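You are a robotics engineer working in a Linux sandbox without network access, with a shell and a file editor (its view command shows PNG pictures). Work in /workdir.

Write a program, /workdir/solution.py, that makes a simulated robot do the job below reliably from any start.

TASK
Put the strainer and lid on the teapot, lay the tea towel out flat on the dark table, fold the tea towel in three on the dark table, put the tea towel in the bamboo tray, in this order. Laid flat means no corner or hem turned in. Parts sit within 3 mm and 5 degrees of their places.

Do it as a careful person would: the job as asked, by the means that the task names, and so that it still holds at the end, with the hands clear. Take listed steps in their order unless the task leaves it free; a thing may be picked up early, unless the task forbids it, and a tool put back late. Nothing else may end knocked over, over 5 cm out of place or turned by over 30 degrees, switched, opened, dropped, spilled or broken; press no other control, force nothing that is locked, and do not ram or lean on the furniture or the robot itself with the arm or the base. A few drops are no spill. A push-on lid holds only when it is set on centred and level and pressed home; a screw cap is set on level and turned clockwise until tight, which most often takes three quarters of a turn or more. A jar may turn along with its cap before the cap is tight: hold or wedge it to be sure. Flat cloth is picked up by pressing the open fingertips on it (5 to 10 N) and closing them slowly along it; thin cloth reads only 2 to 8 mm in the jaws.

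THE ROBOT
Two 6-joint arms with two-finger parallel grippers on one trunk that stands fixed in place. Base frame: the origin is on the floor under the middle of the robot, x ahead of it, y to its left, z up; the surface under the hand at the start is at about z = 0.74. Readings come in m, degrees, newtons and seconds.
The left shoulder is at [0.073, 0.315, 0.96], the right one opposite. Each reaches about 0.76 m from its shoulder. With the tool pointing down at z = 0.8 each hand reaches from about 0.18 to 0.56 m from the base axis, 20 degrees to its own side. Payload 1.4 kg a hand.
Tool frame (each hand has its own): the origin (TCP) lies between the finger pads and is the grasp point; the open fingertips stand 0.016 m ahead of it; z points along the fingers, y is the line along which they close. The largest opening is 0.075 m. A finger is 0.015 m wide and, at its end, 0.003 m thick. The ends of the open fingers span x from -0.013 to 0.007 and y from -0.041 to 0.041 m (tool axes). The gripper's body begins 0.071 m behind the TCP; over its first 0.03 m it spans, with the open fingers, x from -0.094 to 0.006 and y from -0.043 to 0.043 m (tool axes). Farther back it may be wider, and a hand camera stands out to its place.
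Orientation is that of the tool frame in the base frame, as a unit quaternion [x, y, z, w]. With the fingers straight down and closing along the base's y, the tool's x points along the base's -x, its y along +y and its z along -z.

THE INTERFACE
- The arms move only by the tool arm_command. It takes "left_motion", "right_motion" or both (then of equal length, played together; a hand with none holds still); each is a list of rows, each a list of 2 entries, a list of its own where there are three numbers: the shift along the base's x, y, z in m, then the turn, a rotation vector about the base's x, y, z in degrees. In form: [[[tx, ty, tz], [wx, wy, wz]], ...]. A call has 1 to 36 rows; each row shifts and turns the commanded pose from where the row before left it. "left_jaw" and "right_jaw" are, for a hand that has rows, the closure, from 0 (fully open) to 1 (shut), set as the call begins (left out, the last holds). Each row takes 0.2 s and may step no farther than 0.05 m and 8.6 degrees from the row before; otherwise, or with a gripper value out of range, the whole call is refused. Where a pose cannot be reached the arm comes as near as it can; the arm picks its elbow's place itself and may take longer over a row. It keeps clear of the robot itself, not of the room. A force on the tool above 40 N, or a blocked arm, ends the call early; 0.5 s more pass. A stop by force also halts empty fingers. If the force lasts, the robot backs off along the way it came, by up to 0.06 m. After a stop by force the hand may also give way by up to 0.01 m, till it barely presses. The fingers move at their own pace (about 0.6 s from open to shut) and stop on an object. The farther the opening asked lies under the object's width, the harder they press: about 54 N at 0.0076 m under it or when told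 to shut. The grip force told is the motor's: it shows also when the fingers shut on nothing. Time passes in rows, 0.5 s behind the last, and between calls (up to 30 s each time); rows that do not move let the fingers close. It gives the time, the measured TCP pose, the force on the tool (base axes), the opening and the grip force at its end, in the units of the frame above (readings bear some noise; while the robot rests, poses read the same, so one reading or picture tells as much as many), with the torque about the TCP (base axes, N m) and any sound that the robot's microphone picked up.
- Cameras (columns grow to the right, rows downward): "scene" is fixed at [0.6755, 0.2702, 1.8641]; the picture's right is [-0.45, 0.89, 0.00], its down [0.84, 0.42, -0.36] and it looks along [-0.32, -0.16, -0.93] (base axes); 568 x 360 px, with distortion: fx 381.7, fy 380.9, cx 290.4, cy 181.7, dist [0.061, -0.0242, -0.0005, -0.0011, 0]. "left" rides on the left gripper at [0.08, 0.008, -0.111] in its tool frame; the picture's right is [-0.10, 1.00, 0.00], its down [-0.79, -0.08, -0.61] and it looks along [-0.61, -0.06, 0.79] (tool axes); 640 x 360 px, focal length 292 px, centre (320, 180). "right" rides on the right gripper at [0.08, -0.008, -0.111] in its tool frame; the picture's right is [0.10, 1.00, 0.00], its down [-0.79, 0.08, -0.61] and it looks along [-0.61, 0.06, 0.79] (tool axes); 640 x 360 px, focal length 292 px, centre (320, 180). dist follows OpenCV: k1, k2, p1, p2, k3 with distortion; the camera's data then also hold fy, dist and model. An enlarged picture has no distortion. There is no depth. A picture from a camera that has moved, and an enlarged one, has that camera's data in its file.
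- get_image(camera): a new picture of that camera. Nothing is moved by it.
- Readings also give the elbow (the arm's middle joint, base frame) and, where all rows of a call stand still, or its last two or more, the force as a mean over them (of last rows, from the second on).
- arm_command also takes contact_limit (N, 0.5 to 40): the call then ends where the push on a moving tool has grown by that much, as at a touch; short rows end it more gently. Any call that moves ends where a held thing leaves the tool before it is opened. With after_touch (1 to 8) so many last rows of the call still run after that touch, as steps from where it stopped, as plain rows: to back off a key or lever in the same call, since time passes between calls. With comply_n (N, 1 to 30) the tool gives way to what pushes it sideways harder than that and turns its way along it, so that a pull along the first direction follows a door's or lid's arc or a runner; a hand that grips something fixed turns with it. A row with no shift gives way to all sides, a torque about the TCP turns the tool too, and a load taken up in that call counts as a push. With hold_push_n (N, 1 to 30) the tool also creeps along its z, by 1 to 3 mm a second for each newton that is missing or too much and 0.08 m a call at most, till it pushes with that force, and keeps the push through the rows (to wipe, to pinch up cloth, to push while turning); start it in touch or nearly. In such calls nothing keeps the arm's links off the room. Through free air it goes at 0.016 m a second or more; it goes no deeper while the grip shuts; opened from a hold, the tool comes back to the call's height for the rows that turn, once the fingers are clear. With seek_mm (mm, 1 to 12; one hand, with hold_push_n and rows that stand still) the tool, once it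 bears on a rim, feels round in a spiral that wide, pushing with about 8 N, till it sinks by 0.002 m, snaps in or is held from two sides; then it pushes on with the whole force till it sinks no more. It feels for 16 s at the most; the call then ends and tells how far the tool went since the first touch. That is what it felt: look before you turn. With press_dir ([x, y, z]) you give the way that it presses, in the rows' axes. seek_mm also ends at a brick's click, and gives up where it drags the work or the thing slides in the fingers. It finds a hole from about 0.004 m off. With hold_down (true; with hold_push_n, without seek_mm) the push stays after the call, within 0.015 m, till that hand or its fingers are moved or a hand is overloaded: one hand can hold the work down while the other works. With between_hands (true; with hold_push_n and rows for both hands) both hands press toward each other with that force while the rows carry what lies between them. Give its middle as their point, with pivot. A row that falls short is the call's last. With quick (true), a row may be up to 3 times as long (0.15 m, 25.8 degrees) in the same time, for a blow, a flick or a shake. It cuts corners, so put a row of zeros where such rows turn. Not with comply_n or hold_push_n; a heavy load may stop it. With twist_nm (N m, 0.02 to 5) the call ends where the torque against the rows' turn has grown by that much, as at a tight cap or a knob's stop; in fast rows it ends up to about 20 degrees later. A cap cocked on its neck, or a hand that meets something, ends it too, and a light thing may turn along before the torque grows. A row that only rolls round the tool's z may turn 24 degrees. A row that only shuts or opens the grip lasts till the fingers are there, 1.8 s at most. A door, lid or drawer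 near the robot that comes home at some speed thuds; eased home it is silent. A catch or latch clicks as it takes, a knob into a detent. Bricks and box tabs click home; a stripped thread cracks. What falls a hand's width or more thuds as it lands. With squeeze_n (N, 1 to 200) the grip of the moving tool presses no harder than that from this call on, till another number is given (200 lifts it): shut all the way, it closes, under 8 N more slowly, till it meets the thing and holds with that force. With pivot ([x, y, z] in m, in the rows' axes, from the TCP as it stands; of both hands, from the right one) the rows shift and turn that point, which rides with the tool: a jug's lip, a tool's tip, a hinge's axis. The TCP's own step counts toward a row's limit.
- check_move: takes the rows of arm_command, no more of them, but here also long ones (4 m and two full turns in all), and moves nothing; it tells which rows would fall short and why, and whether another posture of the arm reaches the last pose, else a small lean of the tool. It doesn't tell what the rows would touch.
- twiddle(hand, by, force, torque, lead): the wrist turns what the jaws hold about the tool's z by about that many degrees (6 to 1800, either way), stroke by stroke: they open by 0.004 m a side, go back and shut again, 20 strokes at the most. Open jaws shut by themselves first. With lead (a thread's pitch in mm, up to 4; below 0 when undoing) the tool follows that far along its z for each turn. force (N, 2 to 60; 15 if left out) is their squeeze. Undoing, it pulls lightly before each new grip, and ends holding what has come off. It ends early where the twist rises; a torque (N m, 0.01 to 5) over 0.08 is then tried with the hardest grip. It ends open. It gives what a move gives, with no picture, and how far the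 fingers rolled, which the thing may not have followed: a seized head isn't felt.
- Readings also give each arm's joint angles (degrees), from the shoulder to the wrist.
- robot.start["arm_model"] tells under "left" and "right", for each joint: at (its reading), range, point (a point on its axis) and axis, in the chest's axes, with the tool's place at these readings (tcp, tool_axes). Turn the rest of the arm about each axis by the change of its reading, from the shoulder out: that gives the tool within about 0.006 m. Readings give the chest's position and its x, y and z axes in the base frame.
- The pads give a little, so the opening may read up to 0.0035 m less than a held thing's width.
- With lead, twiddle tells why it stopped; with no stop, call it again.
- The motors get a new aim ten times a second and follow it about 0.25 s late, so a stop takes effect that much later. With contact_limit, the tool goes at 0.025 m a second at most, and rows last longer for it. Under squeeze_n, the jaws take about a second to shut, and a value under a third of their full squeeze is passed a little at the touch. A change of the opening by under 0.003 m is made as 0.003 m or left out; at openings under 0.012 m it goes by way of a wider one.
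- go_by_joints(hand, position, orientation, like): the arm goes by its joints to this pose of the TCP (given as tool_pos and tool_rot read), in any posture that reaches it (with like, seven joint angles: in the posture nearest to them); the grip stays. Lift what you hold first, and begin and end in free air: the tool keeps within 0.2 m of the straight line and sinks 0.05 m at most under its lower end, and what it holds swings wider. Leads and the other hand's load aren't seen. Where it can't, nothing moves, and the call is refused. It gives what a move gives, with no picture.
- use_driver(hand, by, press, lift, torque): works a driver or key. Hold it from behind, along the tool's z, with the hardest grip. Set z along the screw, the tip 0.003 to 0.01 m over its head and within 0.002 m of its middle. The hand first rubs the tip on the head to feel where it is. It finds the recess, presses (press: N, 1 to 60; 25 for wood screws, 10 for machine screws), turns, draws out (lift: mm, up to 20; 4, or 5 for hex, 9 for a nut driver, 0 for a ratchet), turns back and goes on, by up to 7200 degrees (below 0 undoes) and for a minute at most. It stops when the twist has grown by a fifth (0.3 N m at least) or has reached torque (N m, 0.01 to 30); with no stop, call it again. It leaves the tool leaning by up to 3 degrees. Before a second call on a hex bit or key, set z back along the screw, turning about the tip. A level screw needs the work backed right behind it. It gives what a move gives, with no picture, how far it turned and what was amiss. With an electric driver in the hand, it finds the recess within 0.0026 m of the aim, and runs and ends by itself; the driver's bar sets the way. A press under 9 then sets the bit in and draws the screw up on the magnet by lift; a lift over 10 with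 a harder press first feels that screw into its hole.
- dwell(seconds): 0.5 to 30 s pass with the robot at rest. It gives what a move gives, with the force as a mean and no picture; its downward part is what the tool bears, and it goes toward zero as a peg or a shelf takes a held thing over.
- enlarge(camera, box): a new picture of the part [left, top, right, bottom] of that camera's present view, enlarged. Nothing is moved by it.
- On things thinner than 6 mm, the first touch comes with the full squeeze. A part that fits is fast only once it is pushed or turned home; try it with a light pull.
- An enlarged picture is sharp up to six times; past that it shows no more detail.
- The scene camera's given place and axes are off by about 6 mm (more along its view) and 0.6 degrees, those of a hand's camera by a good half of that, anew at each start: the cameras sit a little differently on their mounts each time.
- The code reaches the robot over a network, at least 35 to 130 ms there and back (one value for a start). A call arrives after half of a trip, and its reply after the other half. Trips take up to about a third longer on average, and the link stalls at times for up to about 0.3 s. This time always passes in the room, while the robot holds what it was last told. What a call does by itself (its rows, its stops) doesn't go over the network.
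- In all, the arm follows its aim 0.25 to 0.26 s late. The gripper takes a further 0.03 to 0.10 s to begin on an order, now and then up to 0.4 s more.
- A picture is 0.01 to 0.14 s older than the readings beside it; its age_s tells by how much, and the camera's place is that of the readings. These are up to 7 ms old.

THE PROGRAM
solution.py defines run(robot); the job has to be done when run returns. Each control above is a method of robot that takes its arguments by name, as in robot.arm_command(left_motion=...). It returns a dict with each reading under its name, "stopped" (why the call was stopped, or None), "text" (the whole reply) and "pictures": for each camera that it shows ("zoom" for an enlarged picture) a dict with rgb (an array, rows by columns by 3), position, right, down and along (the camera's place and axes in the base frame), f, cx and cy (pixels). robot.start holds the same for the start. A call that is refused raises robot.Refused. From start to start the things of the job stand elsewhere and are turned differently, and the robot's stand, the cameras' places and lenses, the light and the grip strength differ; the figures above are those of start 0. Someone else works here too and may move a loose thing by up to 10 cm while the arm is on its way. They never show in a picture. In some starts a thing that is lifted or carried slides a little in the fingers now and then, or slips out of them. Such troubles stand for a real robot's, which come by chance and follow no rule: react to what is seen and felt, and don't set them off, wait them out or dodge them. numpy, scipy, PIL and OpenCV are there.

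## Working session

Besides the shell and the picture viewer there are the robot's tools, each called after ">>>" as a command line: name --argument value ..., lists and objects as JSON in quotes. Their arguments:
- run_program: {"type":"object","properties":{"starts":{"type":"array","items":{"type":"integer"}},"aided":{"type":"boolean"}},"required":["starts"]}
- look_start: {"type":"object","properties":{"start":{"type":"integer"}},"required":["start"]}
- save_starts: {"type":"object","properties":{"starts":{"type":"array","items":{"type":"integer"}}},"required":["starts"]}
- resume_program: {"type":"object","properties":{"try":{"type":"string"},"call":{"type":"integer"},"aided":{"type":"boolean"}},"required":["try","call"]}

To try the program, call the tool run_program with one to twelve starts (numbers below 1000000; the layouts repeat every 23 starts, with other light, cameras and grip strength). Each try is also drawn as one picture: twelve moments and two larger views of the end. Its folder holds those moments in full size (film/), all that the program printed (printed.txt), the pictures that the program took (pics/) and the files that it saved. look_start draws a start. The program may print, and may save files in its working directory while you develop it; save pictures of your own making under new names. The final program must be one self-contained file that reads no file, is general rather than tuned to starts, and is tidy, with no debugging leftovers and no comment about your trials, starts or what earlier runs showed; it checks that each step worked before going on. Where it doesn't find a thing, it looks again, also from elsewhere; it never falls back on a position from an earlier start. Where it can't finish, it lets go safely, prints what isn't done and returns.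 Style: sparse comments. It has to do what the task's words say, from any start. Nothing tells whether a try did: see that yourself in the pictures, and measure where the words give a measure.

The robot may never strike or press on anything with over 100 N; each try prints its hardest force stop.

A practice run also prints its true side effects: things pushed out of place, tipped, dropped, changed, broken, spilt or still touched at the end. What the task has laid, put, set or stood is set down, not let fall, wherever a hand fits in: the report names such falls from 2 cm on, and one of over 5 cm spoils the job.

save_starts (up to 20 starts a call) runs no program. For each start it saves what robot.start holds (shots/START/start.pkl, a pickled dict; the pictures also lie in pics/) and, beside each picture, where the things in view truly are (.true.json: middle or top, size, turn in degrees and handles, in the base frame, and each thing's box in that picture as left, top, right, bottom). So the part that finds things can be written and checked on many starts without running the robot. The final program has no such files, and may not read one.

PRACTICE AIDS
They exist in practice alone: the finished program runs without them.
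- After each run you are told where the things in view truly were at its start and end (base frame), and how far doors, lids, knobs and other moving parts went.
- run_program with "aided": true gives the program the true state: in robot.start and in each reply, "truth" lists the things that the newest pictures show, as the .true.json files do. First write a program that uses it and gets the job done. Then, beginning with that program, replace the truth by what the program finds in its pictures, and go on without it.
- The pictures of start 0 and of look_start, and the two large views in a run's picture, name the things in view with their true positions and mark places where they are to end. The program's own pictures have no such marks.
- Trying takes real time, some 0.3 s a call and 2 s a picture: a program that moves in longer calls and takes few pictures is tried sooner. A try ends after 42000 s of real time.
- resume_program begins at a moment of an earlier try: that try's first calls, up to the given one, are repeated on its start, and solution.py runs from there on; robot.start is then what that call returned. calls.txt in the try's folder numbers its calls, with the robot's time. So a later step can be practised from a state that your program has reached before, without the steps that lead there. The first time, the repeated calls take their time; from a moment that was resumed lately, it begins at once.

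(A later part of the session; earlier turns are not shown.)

```bash
cd /workdir; cat src/e_shape.py src/z_run.py exp/_dev.py exp/e18.py
```

```text
Corner = collections.namedtuple("Corner", "tip inward trust flat")


class Shape:
    """The towel as seen from above: its outline, and the corners that stick out."""

    PERIOD, STRIPE = 0.0424, 0.0175

    def __init__(self, view, grid):
        self.grid = grid
        points = grid.points(TABLE + 0.003)
        colours = Colours(view.rgb, 0.6)
        blue = view.sample(morph(colours.blue, cv2.MORPH_OPEN, 1).astype(np.float32), points) > 0.5
        near = cv2.distanceTransform((~blue).astype(np.uint8), cv2.DIST_L2, 5) * grid.cell < 0.017
        pale = view.sample(white_or_blue(colours).astype(np.float32), points) > 0.5
        parts = blobs(morph(morph(near & pale, cv2.MORPH_OPEN, 1), cv2.MORPH_CLOSE, 2))
        self.mask = ndimage.binary_fill_holes(parts[0]) if parts else np.zeros(grid.shape, bool)
        self.area = self.mask.sum() * grid.cell ** 2
        if not parts:
            return
        warm = view.sample(colours.warm, points)
        white, dark = np.percentile(warm[self.mask], [88, 6])
        self.dye = np.clip((white - warm) / (white - dark), 0, 1).astype(np.float32)
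        contour = cv2.findContours(self.mask.astype(np.uint8), cv2.RETR_EXTERNAL, cv2.CHAIN_APPROX_NONE)[0][0]
        self.outline = grid.place(contour[:, 0, ::-1])
        self.hull = self.outline[cv2.convexHull(self.outline.astype(np.float32), returnPoints=False)[:, 0]]
        self.cells = grid.place(np.argwhere(self.mask))
        self.middle = self.cells.mean(0)

    def about(self, point, radius):
        return self.cells[norm(self.cells - point) < radius]

    def weave(self, t):
        return np.clip(0.5 + (self.STRIPE / 2 - abs(t % self.PERIOD - self.PERIOD / 2)) / 0.004, 0, 1) / 2

    def likeness(self, tip, inward):
        """How well a free corner of the woven pattern fits near a tip (0 to 1), with its place and bisector."""
        ab = Grid([-0.0051, -0.0051], [0.035, 0.035], 0.0026).points()[..., :2].reshape(-1, 2) + 0.0012
        inside = ab.min(1) > 0
        dye = self.weave(ab).sum(1)
        weight = np.exp(-norm(ab) / 0.02)
        cover = blur(self.mask, 0.7)

        def misfit(v):
            hems = heading(v[..., 2:4]) * v[..., 4:6, None]
            p = v[..., None, :2] / 1000 + ab @ hems
            seen = self.grid.read(cover, p)
            wrong = np.where(inside, seen * (2 * (self.grid.read(self.dye, p) - dye)) ** 2 + (1 - seen) ** 2, seen ** 2)
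            warp = ((v[..., 3] - v[..., 2] - 90) / 130) ** 2 + 0.5 * ((v[..., 4:6] - 1) ** 2).sum(-1)
            return np.minimum(wrong, 1) @ weight / weight.sum() + warp

        best = np.r_[tip * 1000, bearing(inward) - 45, bearing(inward) + 45, 1, 1]
        spread = np.array([3, 3, 18, 18, 0.08, 0.08])
        draw = np.random.default_rng(0)
        for _ in range(9):
            trials = best + draw.normal(size=(150, 6)) * spread
            elite = trials[np.argsort(misfit(trials))[:12]]
            best, spread = elite.mean(0), 0.5 * elite.std(0) + 0.45 * spread
        return 1 - float(misfit(best)), best[:2] / 1000, heading(best[2:4].mean())

    def share(self, radius):
        """For each point of the outline, the part of a disc about it that is cloth."""
        kernel = disc(int(radius / self.grid.cell)).astype(np.float32)
        return self.grid.read(cv2.filter2D(self.mask.astype(np.float32), -1, kernel / kernel.sum()), self.outline)

    def corners(self):
        """Points that stick out, each with the way into the cloth and the chance that it is a true corner."""
        wide, close = self.share(0.016), self.share(0.006)
        found = []
        for k in np.argsort(wide):
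            tip = self.outline[k]
            around = norm(self.outline - tip) < 0.008
            if wide[k] > 0.43 or wide[k] > wide[around].min() or any(norm(tip - c.tip) < 0.016 for c in found):
                continue
            inward = unit(self.about(tip, 0.03).mean(0) - tip)
            like, place, bisector = self.likeness(tip, inward)
            like -= 0.6 * max(0, close[around].min() - 0.36)
            white = 1 - np.clip(2 * self.grid.read(self.dye, self.about(tip, 0.008)).mean(), 0, 1)
            narrow = np.clip((0.3 - len(self.about(tip, 0.04)) * self.grid.cell ** 2 / (np.pi * 0.04 ** 2)) / 0.15, 0, 1)
            trust = max(np.clip((like - 0.78) / 0.18, 0, 1), 0.1 + (0.2 + 0.45 * white) * narrow)
            found.append(Corner(place, bisector, trust, True) if like > 0.9 else Corner(tip, inward, trust, False))
        return found

    def hemmed(self, a, b):
        """Whether one straight hem runs between two corners, of which at least one lies flat."""
        gaps = norm(np.linspace(a.tip, b.tip, 20)[:, None] - self.outline[::2]).min(1)
        along = unit(b.tip - a.tip)
        square = all(abs(abs(c.inward @ along) - 0.7) < 0.2 for c in (a, b) if c.flat)
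        return (a.flat or b.flat) and square and gaps.max() < 0.015

    def behind(self, left, right):
        """How far each cell lies on the robot's side of the line between two hands' corners."""
        return (self.cells - left.tip) @ left_of(unit(left.tip - right.tip))

    def on_top(self, a, b):
        """For cloth folded from corner to corner: whether the weave on top runs with the hem between two corners."""
        a, b = sorted((a, b), key=lambda c: c.flat)
        along = unit(b.tip - a.tip)
        probe = a.tip + 0.2 * along + 0.17 * left_of(along) * np.sign(left_of(along) @ (self.middle - a.tip))
        inside = (norm(self.grid.points()[..., :2] - probe) < 0.04) & morph(self.mask, cv2.MORPH_ERODE, 4)
        slope = np.tensordot([1, 1j], np.gradient(blur(self.dye, 1.5)), 1)[inside] / complex(*along)
        return abs(np.angle((slope ** 4 / (abs(slope) ** 2 + 1e-9)).sum(), deg=True)) < 42

    def extreme(self, direction):
        return self.hull[np.argmax(self.hull @ direction)]

    def ends(self, axis):
        """The left and the right corner at the end to which the axis points."""
        return {h: self.extreme(axis + SIDE[h] * left_of(axis) * np.sign(axis[0])) for h in HANDS}

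    def box_corners(self):
        axis = self.box()[1]
        ways = [unit(a * axis + b * left_of(axis)) for a in (1, -1) for b in (1, -1)]
        return [Corner(self.extreme(way), -way, 0.6, False) for way in ways]

    def faults(self):
        """For cloth that lies nearly flat, the corners that are turned in; None if it is far from flat."""
        _, _, length, width = self.box()
        if self.area < 0.112 or not (0.395 < length < 0.445 and 0.28 < width < 0.325):
            return None
        good = [c.tip for c in self.corners() if c.flat]
        faults = [c for c in self.box_corners() if not any(norm(c.tip - tip) < 0.01 for tip in good)]
        return faults if faults or self.area > 0.96 * cv2.contourArea(self.hull.astype(np.float32)) else None

    def box(self):
        """The tightest rectangle round the cloth: middle, long axis, length and width."""
        middle, size, angle = cv2.minAreaRect(self.hull.astype(np.float32))
        axis = heading(angle if size[0] > size[1] else angle + 90)
        return np.array(middle), axis * np.sign(axis[0]), max(size), min(size)


def look_round(rig, room):
    """Surveys the table, with the hands in other places until the teapot and the tray are both seen."""
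    for way in range(6):
        rig.rise(way)
        room.survey(rig.look("scene"))
        if room.pot is not None and room.tray is not None:
            return
    raise Failure("the teapot or the tray is not to be seen")


def run(robot):
    rig, room = Rig(robot), Room()
    planner = Planner(rig, room)
    teapot, towel = Teapot(rig, room, planner), Towel(rig, room, planner)
    try:
        look_round(rig, room)
        rig.calibrate()
        teapot.close()
        towel.finish(1800)
        if not teapot.still_closed():
            teapot.close()
            planner.park()
        print("Done: the teapot is closed and the folded tea towel lies in the tray.")
    except (Failure, Mishap, robot.Refused) as reason:
        with contextlib.suppress(Mishap, robot.Refused):
            teapot.put_down()
            towel.put_down()
        undone = [f"put the {part.name} on the teapot" for part in teapot.PARTS if part.name not in teapot.placed]
        print(f"Stopped: {str(reason) or 'a move went wrong'}. Not done:", "; ".join(undone + list(towel.STEPS[towel.stage:])))

import time as _time, json as _json, pickle as _pk, builtins as _b
np.set_printoptions(precision=4, suppress=True, linewidth=200)
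_T0=_time.time(); _LOG=[]; _RIG=[]
def print(*a,**k):
    with open('log.txt','a') as f: _b.print(*a,**k,file=f)
def truth(rig,name,reply=None):
    for t in (reply or rig.state).get('truth',[]):
        if t['name']==name: return t
def keep(rig,tag,view,**extra):
    _LOG.append(dict(tag=tag,view=dict(view.__dict__),t=rig.state['t'],call=rig.calls,**extra)); return view
def dump(robot): _pk.dump(dict(log=_LOG,start={k:v for k,v in robot.start.items() if k!='pictures'}),open('log.pkl','wb'))
def rep(rig,tag,hands=HANDS):
    s=rig.state
    print(f"[{tag}] t={s['t']} {(s['stopped'] or '')[:70]}", *[f"| {h[0]}: {rig.tip(h).round(3)} F={rig.force(h).round(0)} w={rig.width(h)*1000:.1f}" for h in hands])
def tow(t):
    if t: print('    truth',np.round(t['own_corners'],3).tolist(),'open',t['lies_open'],'top',t['top_z'])
_call=Rig.call
def _counted(self,name,**a):
    self.calls=getattr(self,'calls',0)+1
    if not _RIG: _RIG.append(self)
    t0=self.state['t']; r=_call(self,name,**a); self.last=r
    if name=='arm_command':
        with open('moves.txt','a') as f:
            hs=[h for h in HANDS if h+'_motion' in a]
            _b.print(self.calls,f"t={r['t']:.0f} n={len(a[hs[0]+'_motion'])}",*[f"| {h[0]} tip={self.tip(h).round(3)} lag={((self.aim[h][0]+np.sum([x[0] for x in a[h+'_motion']],0)-self.reading(h)[0])*1000).round(0)} z={self.rot(h)[:,2].round(1)} F={self.force(h).round(0)} w={self.width(h)*1000:.1f}/{r[h+'_gripper_force']:.0f}" for h in hs],'STOP '+r['stopped'] if r['stopped'] else '',*['!!'+l for l in r['text'].split('\n') if 'out of reach' in l or 'leant' in l or 'thud' in l],file=f)
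    return r
Rig.call=_counted
def _snap(T,tag):
    rig=T.rig; p=np.mean([rig.tip(h) for h in T.grips],0)
    pts=np.array([[p[0]+a,p[1]+b,z] for a in(-.15,.15) for b in(-.22,.22) for z in(TABLE,p[2])])
    keep(rig,'~'+tag,rig.close_up('scene',pts)); rep(rig,tag,list(T.grips))
    if tag in('low','pinched'): hand_pics(T,tag)
Towel.snap=_snap
_look=Towel.look
def _klook(T):
    cu=T.rig.close_up; rig=T.rig
    def f(*a):
        v=cu(*a); keep(rig,'held' if T.grips else 'look',v,truth=truth(rig,'tea towel',rig.last),room={k:v for k,v in T.room.__dict__.items() if k!='cloth'}); return v
    rig.close_up=f
    try: s=_look(T)
    finally: del rig.close_up
    if s:
        fl=s.faults(); print(f"LOOK {sum(e['tag']=='look' for e in _LOG)-1}{'h' if T.grips else ''} t={rig.state['t']:.0f} real={_time.time()-_T0:.0f} call={rig.calls} area={s.area:.3f} box={np.round(s.box()[2:],3)} faults={fl and len(fl)}",'ready' if fl is not None and T.lies_ready(s) else ''); tow(_LOG[-1]['truth'])
    return s
Towel.look=_klook
def _trace(cls,name,after=None,show=lambda r:r):
    f=getattr(cls,name)
    def g(self,*a,**k):
        n=len(_LOG)
        try: r=f(self,*a,**k)
        except Mishap:
            print('  ',name,'MISHAP t',self.rig.state['t']); raise
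        print('  ',name,'->',show(r),'t',self.rig.state['t'])
        if cls is Towel and name not in('choose','stretch','pinch','spread'):
            for e in [e for e in _LOG[:n] if e['tag']=='look'][-1:]: e['did']=e.get('did','')+name+' '
        if after: after(self,r)
        return r
    setattr(cls,name,g)
def _note(T,pick): _LOG[-1]['pick']={h:tuple(c) for h,c in pick.items()}
_trace(Towel,'choose',_note,lambda r:{h[0]:(c.tip.round(2),round(float(c.trust),2),c.flat) for h,c in r.items()})
_trace(Towel,'stretch',show=lambda r:round(r,3))
for _n in ('lay_flat','lay','trail_out','fold','stow','put_down'): _trace(Towel,_n)
_jaws=Rig.jaws
def _kjaws(rig,c,**k):
    z0={h:(rig.tip(h)[2],rig.force(h)[2],np.degrees(np.arccos(-rig.rot(h)[2,2])),rig.width(h)) for h in c}
    r=_jaws(rig,c,**k)
    for h in c:
        if c[h]==1: print('    SHUT',h[0],'z=%.3f F=%.0f lean=%.0f open=%.0f'%(*z0[h][:3],z0[h][3]*1000),'w=%.1f'%(rig.width(h)*1000),getattr(rig,'kind',{}).get(h,''))
    return r
Rig.jaws=_kjaws
_rng=np.random.default_rng(int(_time.time()*1e3)%100000)
def _last(): return ([e for e in _LOG if e['tag']=='look'] or [{}])[-1]
def _variant(T,name,options):
    k=int(_rng.integers(len(options))); _last().setdefault('variant',{})[name]=k; print('    VARIANT',name,k); return options[k]
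Towel.variant=_variant
_press=Towel.press
def _kpress(T,spots,*a):
    T.rig.kind={}
    for h,s in spots.items():
        c=T.corners[h]; kind=(round(float(norm(s[0]-c.tip))*1000),round(float(np.degrees(np.arccos(min(1,abs(s[1]@c.inward)))))),s[2],bool(c.flat))
        T.rig.kind[h]=kind; _last().setdefault('kinds',{}).setdefault(h,[]).append(kind)
    return _press(T,spots,*a)
Towel.press=_kpress
def hand_pics(T,tag):
    for h in T.grips: keep(T.rig,'hand'+tag,T.rig.look(h,[160,90,480,270]),hand=h)
_find=Round.find
def _kfind(self,view,middle,*a,least=0.38,**k):
    r=_find(self,view,middle,*a,least=-1,**k); n=[x for x in ('POT','BELLY','FLANGE','STRAINER','LID','FALLEN_STRAINER','FALLEN_LID') if globals()[x] is self][0]
    print('      find',n,((r.middle-middle)*1000).round(1),np.degrees(r.axis[:2]).round(1),round(r.share,2),'' if r.share>least else 'NONE')
    if _RIG and r.share<least+.05 and sum(e['tag']==n for e in _LOG)<12: keep(_RIG[0],n,view,middle=middle,args=(a,k))
    return r if r.share>least else None
Round.find=_kfind
def tr(rig,tag):
    if 'truth' in rig.robot.start:
        r=rig.call('get_image',camera='scene')
        print('   TEA',tag,'t',rig.state['t'],*[(t['name'][-4:],t['centre'],t['tilt']) for t in r.get('truth',[]) if t['name'] in('teapot','tea strainer','teapot lid')])
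for _n in ('take','align','insert','move_aside','locate','set_upright','put_down','still_closed','check'): _trace(Teapot,_n)
_trace(Teapot,'swing',show=lambda r:(round(r[0],1),r[2][:,2].round(2),r[3].round(2),r[4][:,2].round(2)))
_trace(Teapot,'set_down',lambda K,r:tr(K.rig,'down'))
_poses=Round.poses
def _kposes(self,view,guesses,*a):
    r=_poses(self,view,guesses,*a); print('      poses',[(round(f.share,2),f.middle.round(3),f.axis.round(2)) for f in r[:2]])
    if _RIG and sum(e['tag']=='poses' for e in _LOG)<14: keep(_RIG[0],'poses',view,fits=[tuple(f) for f in r],lid=self is FALLEN_LID,truth=_RIG[0].last.get('truth'))
    return r
Round.poses=_kposes
_trace(Teapot,'put_on',lambda K,r:tr(K.rig,'put'))
_trace(Teapot,'survey',lambda K,r:(print('    ',K.room.parts,K.room.pot),tr(K.rig,'survey')))
_run=run
def guarded(f):
    def run(robot):
        import traceback
        try: f(robot)
        except BaseException: print(traceback.format_exc())
        finally: dump(robot)
    return run
def limit(seconds):
    f=Towel.finish; Towel.finish=lambda T,s:f(T,seconds-T.rig.state['t'])
def go_on(seconds):
    """dev only: bounded teapot time, then the towel anyway"""
    loc=Teapot.locate; cl=Teapot.close
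    def l(K,*a):
        if K.rig.state['t']>seconds and len(K.placed)<2: raise Failure('teapot time')
        return loc(K,*a)
    def c(K):
        try: cl(K)
        except Failure as e:
            print('TEAPOT FAILED',e); K.put_down(); K.rig.jaws({'left':0},squeeze_n=200); K.still_closed=lambda:True
    Teapot.locate=l; Teapot.close=c
limit(390); go_on(200)
_trace(Towel,'lay_end')
_faults=Shape.faults
def _lenient(s):
    f=_faults(s)
    if f and _RIG and _RIG[0].state['t']>285 and _sys._getframe(1).f_code.co_name=='finish': print('LENIENT'); return []
    return f
import sys as _sys
Shape.faults=_lenient
run=guarded(_run)
```

```bash
cd /workdir; cat src/d_room.py src/c_rig.py
```

```text
class Room:
    """What stands on the table, as the scene camera shows it."""

    RIM = TABLE + 0.022
    POT_TOP = TABLE + 0.076

    def __init__(self):
        self.near = self.far = self.ends = None
        self.tray = self.pot = None
        self.pot_axis = np.array([1.0, 0.0])
        self.loose, self.parts, self.suspects, self.pot_top = {"strainer", "lid"}, {}, {}, self.POT_TOP
        self.cloth = np.zeros((0, 2))

    def survey(self, view):
        """Finds the table, the tray and the tea things; returns their names."""
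        grid = Grid([0.0, -1.0], [1.1, 1.0], 0.002)
        colours = Colours(view.rgb)

        def flat(image, z):
            return view.sample(image.astype(np.float32), grid.points(z))

        def parts(mask, z, least):
            return blobs(flat(mask, z) > 0.5, least / grid.cell ** 2)

        core = (flat(colours.wood, TABLE) > 0.99) & (abs(grid.points()[..., :2] - [0.53, 0]) < [0.2, 0.45]).all(-1)
        warm, leafy = (np.median(flat(image, TABLE)[core]) for image in (colours.warm, colours.leafy))
        for top in parts(morph(colours.wood & (colours.leafy < leafy + 0.035) | colours.bamboo, cv2.MORPH_OPEN, 2), TABLE, 0.15)[:1]:
            near, far, ys = (grid.low[k] + grid.cell * np.nonzero(top.sum(1 - k) > share * top.sum(1 - k).max())[0]
                             for k, share in ((0, 0.55), (0, 0.25), (1, 0.4)))
            self.near, self.far, self.ends = near[0], np.clip(far[-1], near[0] + 0.575, near[0] + 0.6), ys[[0, -1]]
        if self.near is None:
            return []
        seen = {}
        for tray in parts(morph(colours.bamboo, cv2.MORPH_CLOSE, 2), self.RIM - 0.006, 0.07)[:1]:
            middle, size, angle = cv2.minAreaRect(grid.place(np.argwhere(tray)).astype(np.float32))
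            axis = heading(angle if size[0] > size[1] else angle + 90)
            seen["tray"], self.tray = middle, (np.array(middle), axis * np.sign(axis[0]), np.array([max(size), min(size)]) / 2)
        green = morph(colours.leafy > leafy + 0.11, cv2.MORPH_CLOSE, 1) & (colours.warm < warm - 0.12) & (colours.light > 3.2)
        for name, z, radii in (("pot", 0.045, (0.042, 0.065)), ("lid", 0.015, (0.016, 0.036))):
            for blob in parts(green, TABLE + z, 0.001):
                blob = ndimage.binary_fill_holes(morph(blob, cv2.MORPH_CLOSE, 4))
                depth = cv2.distanceTransform(blob.astype(np.uint8), cv2.DIST_L2, 5) * grid.cell
                if name == "lid" and self.pot is not None:
                    depth = depth * (norm(grid.points()[..., :2] - self.pot) > 0.07)
                middle = grid.place(np.argwhere(depth >= 0.85 * depth.max()).mean(0))
                if radii[0] < depth.max() < radii[1] and self.on_table(middle) > -0.01 and name not in seen:
                    seen[name] = middle
                    if name == "pot":
                        spread = grid.place(np.argwhere(blob)) - middle
                        self.pot, self.pot_axis = middle, np.linalg.eigh(spread.T @ spread)[1][:, 1]
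        grey = flat((colours.warm < warm - 0.15) & ~morph(green, cv2.MORPH_OPEN, 1), TABLE + 0.06)
        cloth = flat(morph(colours.blue, cv2.MORPH_OPEN, 1), TABLE + 0.06)
        self.cloth = grid.place(np.argwhere(flat(morph(colours.blue, cv2.MORPH_OPEN, 1), TABLE + 0.01) > 0.5))
        light = flat(np.log(view.rgb.mean(2) + 1), TABLE + 0.06)
        r = norm(np.indices((61, 61)).T - 30) * grid.cell

        def mean(image, low, high):
            ring = np.float32((r > low) & (r < high))
            return cv2.filter2D(image, -1, ring / ring.sum())

        flange = np.clip(mean(light, 0.023, 0.028) - mean(light, 0.014, 0.02), 0, 0.3) / 0.3
        score = mean(grey, 0.01, 0.028) * (0.85 + 0.3 * flange) - 0.3 * mean(grey, 0.033, 0.044) - mean(grey, 0.044, 0.06)
        score = (score - 3 * mean(cloth, 0, 0.028)) * (self.on_table(grid.points()) > -0.01)
        self.suspects = {"strainer": [], "lid": [seen["lid"]] if "lid" in seen else []}
        while score.max() > 0.25 and len(self.suspects["strainer"]) < 4:
            place = grid.place(np.unravel_index(score.argmax(), score.shape))
            score[norm(grid.points()[..., :2] - place) < 0.05] = 0
            self.suspects["strainer"].append(place)
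            seen.setdefault("strainer", place)
        self.parts = {name: at(seen[name], TABLE + top) for name, top in (("strainer", 0.06), ("lid", 0.035))
                      if name in seen and name in self.loose}
        return list(seen)

    def lift(self, name):
        self.loose.discard(name)
        self.parts.pop(name, None)

    def on_table(self, p):
        """Level distance inward from the table's nearest edge."""
        return np.min([p[..., 0] - self.near, self.far - p[..., 0], p[..., 1] - self.ends[0], self.ends[1] - p[..., 1]], 0)

    def off_tray(self, p):
        """Level distance from the tray's rim, below zero inside it."""
        middle, axis, half = self.tray
        d = abs((p[..., :2] - middle) @ np.array([axis, left_of(axis)]).T) - half
        return norm(np.maximum(d, 0)) + np.minimum(d.max(-1), 0)

    def solids(self):
        """Upright cylinders (middle, radius, top) round the tea things."""
        pot = [(self.pot, 0.053, self.POT_TOP + 0.005), (self.pot, 0.032, self.pot_top)]
        pot += [(self.pot + s * self.pot_axis * 0.072, 0.025, self.POT_TOP) for s in (1, -1)]
        return pot + [(p[:2], 0.033, p[2]) for p in self.parts.values()]

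    def off_things(self, p):
        return np.min([norm(p[..., :2] - middle) - radius for middle, radius, _ in self.solids()], 0)

    def free(self, p):
        """Level distance from anything on the table, and from its edge."""
        return min(self.on_table(p), self.off_things(p), self.off_tray(p), norm(self.cloth - p[:2]).min(initial=1) - 0.015)

    def clearance(self, p):
        """Distance of points from the table, the wall behind it, the robot's stand and the things."""
        x, y, z = np.moveaxis(p, -1, 0)
        columns = [(norm(p[..., :2] - middle) - radius, top) for middle, radius, top in self.solids()]
        columns += [(abs(self.off_tray(p) + 0.003) - 0.003, self.RIM), (np.maximum(x - 0.13, abs(y) - 0.4), 0.92)]
        gaps = [np.hypot(np.maximum(d, 0), np.maximum(z - top, 0)) + np.minimum(np.maximum(d, z - top), 0)
                for d, top in columns]
        return np.min(gaps + [z - TABLE, self.far - x], 0)


class Planner:
    """Chooses how a hand is turned along a path of its fingertips."""

    BODY = np.array([[x, y, -0.082, 0.012] for x in (-0.085, -0.044, -0.003) for y in (-0.04, 0.04)]
                    + [[-0.02, y, -0.035, 0.012] for y in (-0.025, 0.025)]
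                    + [[0.085, 0, -0.115, 0.025], [0.035, 0, -0.13, 0.015]]
                    + [[-0.044, 0, z, 0.04] for z in (-0.125, -0.175)])
    TRANSIT = 0.93

    def __init__(self, rig, room):
        self.rig, self.room = rig, room
        self.angles = np.array([(yaw, lean) for yaw in range(-180, 180, 5) for lean in (-36, -24, -12, 0, 10, 20, 30, 38)])
        self.level = np.array([tool(yaw, lean) for yaw, lean in self.angles])
        tilts = [turn(tilt * at(heading(side - 90), 0)) for tilt in range(10, 130, 10)
                 for side in (0, 12, -12, 25, -25, 50, -50, 90, -90, 135, -135, 180) if tilt < 100 or abs(side) < 30]
        spins = [turn([0, 0, s * spin]) for spin in (0, 15, 30, 45, 65, 90, 120, 150) for s in (1, -1)][1:]
        self.changes = np.array([tilt @ spin for tilt in [np.eye(3)] + tilts for spin in spins])

    def strain(self, hand, tip, rots, other=None):
        """Joint angles, and a cost that is over one where limits, things or the other hand are in the way."""
        arm = self.rig.arms[hand]
        pos = tip - TIP * rots[..., 2]
        error = self.rig.drift[hand].predict(tip, tool(bearing(tip[:2] - arm.base), 20))[0]
        q, margin = arm.margin(pos - error[3:] / 1000, turn(-error[:3]) @ rots)
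        body = pos[..., None, :] + self.BODY[:, :3] @ np.swapaxes(rots, -1, -2)
        gap = (self.room.clearance(body) - self.BODY[:, 3]).min(-1)
        cost = over(-margin, -9, 7) + over(-gap, -0.018, 0.012) + over(-gap, -0.009, 0.002)
        if other is not None:
            side = (body - (tip + other) / 2) @ unit((tip - other) * [1, 1, 0]) - self.BODY[:, 3]
            apart = self.off_arm(OTHER[hand], other, body) - self.BODY[:, 3]
            cost = cost + over(-side.min(-1), -0.02, 0.012) + over(-side[..., -1], -0.08, 0.012) + over(-apart.min(-1), -0.11, 0.015)
        return q, cost

    def off_arm(self, hand, tip, p):
        """Level distance of points from an arm that reaches to a tip."""
        base = self.rig.arms[hand].base
        line, p = tip[..., :2] - base, p[..., :2] - base
        return norm(p - np.clip(dot(p, line) / dot(line, line), 0, 1)[..., None] * line)

    def grips(self, spots, slack=30.0):
        """Turns for pinches at (place, closing direction, closure), clear of things and of each other; and their cost."""
        rots, total = {}, 0
        for hand, (spot, closing, _) in spots.items():
            other = at(spots[OTHER[hand]][0], TABLE) if len(spots) == 2 else None
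            askew = abs(wrap(2 * (self.angles[:, 0] + 90 - bearing(closing)))) / 2
            (q, low), (_, high) = (self.strain(hand, at(spot, z), self.level, other) for z in (TABLE, TABLE + 0.06))
            fingers = at(spot, 0) + self.level @ [0, 1, 0] * np.linspace(-0.022, 0.022, 5)[:, None, None]
            rim = over(-abs(self.room.off_tray(fingers) + 0.003).min(0), -0.021, 0.003)
            things = over(-self.room.off_things(fingers).min(0), -0.02, 0.004)
            roll = (q[:, 5] / 200) ** 2 + over(abs(q[:, 5]), 90, 12)
            cost = (askew / slack) ** 2 + (self.angles[:, 1] / 45) ** 2 + roll + 2 * (low + high) + rim + things
            rots[hand], total = self.level[cost.argmin()], total + cost.min()
        return rots, total

    def choices(self, hand, tip, wish, other, exact=False):
        """Turns of a hand at a tip, with their joint angles and a cost that grows away from the wished turn."""
        outward = turn([0, 0, bearing(tip[:2] - self.rig.arms[hand].base)])
        rots = wish[None] if exact else outward @ self.changes @ outward.T @ wish
        q, cost = self.strain(hand, tip, rots, other)
        return rots, q, 4 * cost + 0.5 * (3 - np.einsum("nij,ij->n", rots, wish))

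    def route(self, hand, tips, wishes, others, exact):
        """Poses through the tips that work the wrist little and keep near the wished turns."""
        best, joints, back = np.zeros(1), self.rig.arms[hand].solve(*self.rig.reading(hand))[0][None], []
        for k, (tip, wish, other) in enumerate(zip(tips, wishes, others)):
            rots, q, cost = self.choices(hand, tip, wish, other, exact and k == len(tips) - 1)
            keep = np.argsort(cost)[:500]
            total = best[:, None] + (((joints[:, None] - q[keep]) / 45) ** 2).sum(-1) + cost[keep]
            best, joints = total.min(0), q[keep]
            back.append((rots[keep], total.argmin(0)))
        path, k = [], best.argmin()
        for tip, (rots, previous) in zip(tips[::-1], back[::-1]):
            path.append((tip - TIP * rots[k][:, 2], rots[k]))
            k = previous[k]
        return path[::-1]

    def paths(self, tips, ends, exact=False):
        """Poses that take the fingertips through their points while the hands turn toward the given ends."""
        tips = {h: np.r_[[self.rig.tip(h)], points] for h, points in tips.items()}
        legs = np.max([norm(np.diff(points, axis=0)) for points in tips.values()], 0)
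        knots = np.concatenate([k + np.arange(1, n + 1) / n for k, n in enumerate(np.ceil(legs / 0.09 + 1e-6))])
        share = np.interp(knots, range(len(legs) + 1), np.r_[0, np.cumsum(legs + 1e-6)])
        tips = {h: np.stack([np.interp(knots, range(len(points)), c) for c in points.T], 1) for h, points in tips.items()}
        paths = {}
        for h, points in tips.items():
            start = self.rig.rot(h)
            change = turn_of(ends[h] @ start.T)
            wishes = [turn(change * s) @ start for s in share / share[-1]]
            paths[h] = self.route(h, points, wishes, tips.get(OTHER[h], [None] * len(points)), exact)
        return paths

    def follow(self, tips, ends, exact=False, **options):
        return self.rig.move(self.paths(tips, ends, exact), **options)

    def travel(self, goals, **options):
        """Brings hands over the things on the table to poses given as (fingertips, turn); False if one doesn't get there."""
        tips = {}
        for h, (tip, _) in goals.items():
            here = self.rig.tip(h)
            far = norm(tip[:2] - here[:2]) > 0.03
            tips[h] = [at(p, max(p[2], self.TRANSIT)) if far else p for p in (here, tip)] + [tip]
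        self.follow(tips, {h: rot for h, (_, rot) in goals.items()}, exact=True, **options)
        self.rig.settle(goals)
        return all(norm(self.rig.tip(h) - tip) < 0.035 for h, (tip, _) in goals.items())

    def park(self, hands=HANDS, way=0):
        """Takes hands out of the scene camera's way, to one of several places."""
        goals = {h: self.rig.polar(h, *Rig.ASIDE[way % 3], 0.97) for h in hands}
        goals = {h: goal for h, goal in goals.items() if norm(goal[0] - self.rig.tip(h)) > 0.04}
        if goals:
            self.travel(goals)


class Rig:
    """The robot, with hand poses and hand pictures in the scene camera's frame."""

    FINGERTIPS = np.array([[0.0055, -0.0404, TIP], [0.0055, 0.0404, TIP]])
    ASIDE = (62, 0.27), (72, 0.36), (10, 0.23)

    def __init__(self, robot):
        self.robot = robot
        self.state, self.latest = None, {}
        self.take_in(robot.start)
        chest = np.array(robot.start["chest position"])
        self.arms = {h: Arm(robot.start["arm_model"][h], chest) for h in HANDS}
        self.drift = {h: Drift(self.arms[h]) for h in HANDS}
        self.mount = {h: np.zeros(3) for h in HANDS}
        self.first = {name: (View(pic), self.latest.get(name)) for name, pic in robot.start["pictures"].items()}
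        self.gains = {name: balance(view, name in HANDS) for name, (view, _) in self.first.items()}
        self.ground = Ground()
        self.aim = {h: self.reading(h) for h in HANDS}

    def take_in(self, reply):
        self.state = reply
        for h in HANDS:
            self.latest[h] = np.array(reply[h + "_tool_pos"]), Rotation.from_quat(reply[h + "_tool_rot"]).as_matrix()

    def call(self, name, **args):
        reply = getattr(self.robot, name)(**args)
        if "left_tool_pos" in reply:
            self.take_in(reply)
        return reply

    def reading(self, hand):
        return self.latest[hand]

    def pose(self, hand):
        pos, rot = self.reading(hand)
        error = self.drift[hand].predict(pos, rot)[0]
        return pos + error[3:] / 1000, turn(error[:3]) @ rot

    def pos(self, hand):
        return self.pose(hand)[0]

    def tip(self, hand):
        pos, rot = self.pose(hand)
        return pos + TIP * rot[:, 2]

    def rot(self, hand):
        return self.pose(hand)[1]

    def as_read(self, hand, pos, rot):
        error = self.drift[hand].predict(pos, rot)[0]
        return pos - error[3:] / 1000, turn(-error[:3]) @ rot

    def force(self, hand):
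        return np.array(self.state.get(hand + "_mean force") or self.state[hand + "_wrist_force"])

    def width(self, hand):
        return self.state[hand + "_gripper_width"]

    def picture(self, camera, box=None):
        if box is None:
            view = View(self.call("get_image", camera=camera)["pictures"][camera])
        else:
            view = View(self.call("enlarge", camera=camera, box=[int(round(b)) for b in box])["pictures"]["zoom"])
        view.rgb = np.clip(view.rgb * self.gains[camera] + 0.5, 0, 255).astype(np.uint8)
        if camera in HANDS:
            first, (pos, rot) = self.first[camera]
            change = view.rot @ first.rot.T
            self.latest[camera] = view.pos + change @ (pos - first.pos), change @ rot
            view.pos = view.pos + change @ rot @ self.mount[camera]
        return view

    def placed(self, hand, view):
        pos, rot = self.reading(hand)
        return view.moved(self.drift[hand].predict(pos, rot)[0], pos)

    def look(self, camera, box=None):
        view = self.picture(camera, box)
        return self.placed(camera, view) if camera in HANDS else view

    def close_up(self, camera, points):
        """An enlarged picture that just holds the given points."""
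        whole, then = self.first[camera]
        if camera in HANDS:
            pos, rot = self.pose(camera)
            points = then[0] + ((points - pos) @ rot - self.mount[camera]) @ then[1].T
        px = whole.pixel(points).reshape(-1, 2)
        size = np.array(whole.rgb.shape[1::-1])
        half = size / 2 * np.clip((np.ptp(px, axis=0) / size).max(), 1 / 6, 1)
        middle = np.clip((px.min(0) + px.max(0)) / 2, half, size - half)
        return self.look(camera, np.r_[middle - half, middle + half])

    def learn(self, hand, view, pos, rot):
        mean, spread = self.drift[hand].predict(pos, rot)
        if found := self.ground.locate(view, pos, mean, spread * 2):
            self.drift[hand].add(pos, rot, *found)

    def sight(self, hand):
        """A hand picture that also refines where the hand is."""
        view = self.picture(hand)
        self.learn(hand, view, *self.reading(hand))
        return self.placed(hand, view)

    def fit_mount(self, hand, shots):
        tips = fingertips([view for view, _, _ in shots])
        if tips is None:
            return False
        view, pos, rot = shots[0]

        def residual(shift):
            return np.r_[(view.pixel(pos + (self.FINGERTIPS - shift / 1000) @ rot.T) - tips).ravel(), shift / 4]

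        fit = optimize.least_squares(residual, np.zeros(3))
        if abs(fit.fun).max() > 3:
            return False
        self.mount[hand] = self.mount[hand] + fit.x / 1000
        for view, _, rot in shots:
            view.pos = view.pos + rot @ fit.x / 1000
        return True

    def settle(self, hands=HANDS):
        """For hands at rest in free air: the next move starts from where they have got to."""
        self.aim.update({h: self.reading(h) for h in hands})

    def send(self, rows, jaws=None, **options):
        """Plays rows of any number; returns why they were stopped, if they were."""
        count = len(next(iter(rows.values())))
        for first in range(0, count, 36):
            args = {h + "_motion": [[np.round(t, 5).tolist(), np.round(w, 3).tolist()]
                                    for t, w in r[first:first + 36]] for h, r in rows.items()}
            args.update({h + "_jaw": float(j) for h, j in (jaws or {}).items()})
            reply = self.call("arm_command", **args, **options)
            stopped = reply["stopped"] or ("fell short" if "out of reach" in reply["text"] else None)
            if stopped:
                self.settle(rows)
                return stopped
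            for h, r in rows.items():
                for t, w in r[first:first + 36]:
                    self.aim[h] = self.aim[h][0] + t, turn(w) @ self.aim[h][1]
        return None

    def move(self, paths, step=0.048, swing=8.4, ease=1, jaws=None, **options):
        """Takes each hand through its poses (position, rotation), the hands in step, gaining and losing speed over ease rows."""
        keys = {h: [self.aim[h]] + [self.as_read(h, *pose) for pose in path] for h, path in paths.items()}
        places = {h: np.array([pos for pos, _ in k]) for h, k in keys.items()}
        turns = {h: Rotation.from_matrix([rot for _, rot in k]) for h, k in keys.items()}
        legs = np.max([np.maximum(norm(np.diff(places[h], axis=0)) / step,
                                  np.degrees((turns[h][1:] * turns[h][:-1].inv()).magnitude()) / swing) for h in keys], 0)
        clock = np.r_[0, np.cumsum(legs + 1e-6)]
        pace = np.cumsum(np.convolve(np.ones(int(np.ceil(clock[-1]))), np.ones(ease)))
        ticks = np.r_[0, pace / pace[-1] * clock[-1]]
        rows = {}
        for h in keys:
            spots = np.stack([np.interp(ticks, clock, c) for c in places[h].T], 1)
            rots = Slerp(clock, turns[h])(ticks)
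            rows[h] = list(zip(np.diff(spots, axis=0), (rots[1:] * rots[:-1].inv()).as_rotvec(degrees=True)))
        return self.send(rows, jaws, **options)

    def shift(self, shifts, step=0.02, **options):
        n = max(1, int(np.ceil(max(norm(by) for by in shifts.values()) / step)))
        return self.send({h: [(np.array(by) / n, np.zeros(3))] * n for h, by in shifts.items()}, **options)

    def jaws(self, closure, rows=1, **options):
        return self.send({h: [(np.zeros(3), np.zeros(3))] * rows for h in closure}, closure, **options)

    def polar(self, hand, angle, radius, z, lean=0.0):
        """A pose by its bearing (outward is positive) and distance from the arm's foot."""
        yaw = angle if hand == "left" else -angle
        return at(self.arms[hand].base + radius * heading(yaw), z), tool(yaw, lean)

    def rise(self, way=0):
        """Takes both hands aside, above anything on the table, to one of several places."""
        self.move({h: [self.polar(h, *self.ASIDE[way % 3], 0.98)] for h in HANDS})

    def calibrate(self):
        """Finds each hand camera's place from its fingertips, and each hand's from the table's grain."""
        for x in (0.35, 0.6):
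            for y in (-0.35, 0.0, 0.35):
                self.ground.add(self.close_up("scene", Grid([x - 0.14, y - 0.18], [x + 0.28, y + 0.36], 0.02).points()[:15, :19]))
        shots = {h: [] for h in HANDS}
        for angle, radius, z in ((10, 0.3, 0.97), (-10, 0.36, 0.93), (-25, 0.42, 0.9)):
            self.move({h: [self.polar(h, angle, radius, z)] for h in HANDS}, jaws=dict.fromkeys(HANDS, 0))
            for h in HANDS:
                shots[h].append((self.picture(h), *self.reading(h)))
        for h in HANDS:
            self.fit_mount(h, shots[h])
            for shot in shots[h]:
                self.learn(h, *shot)
```

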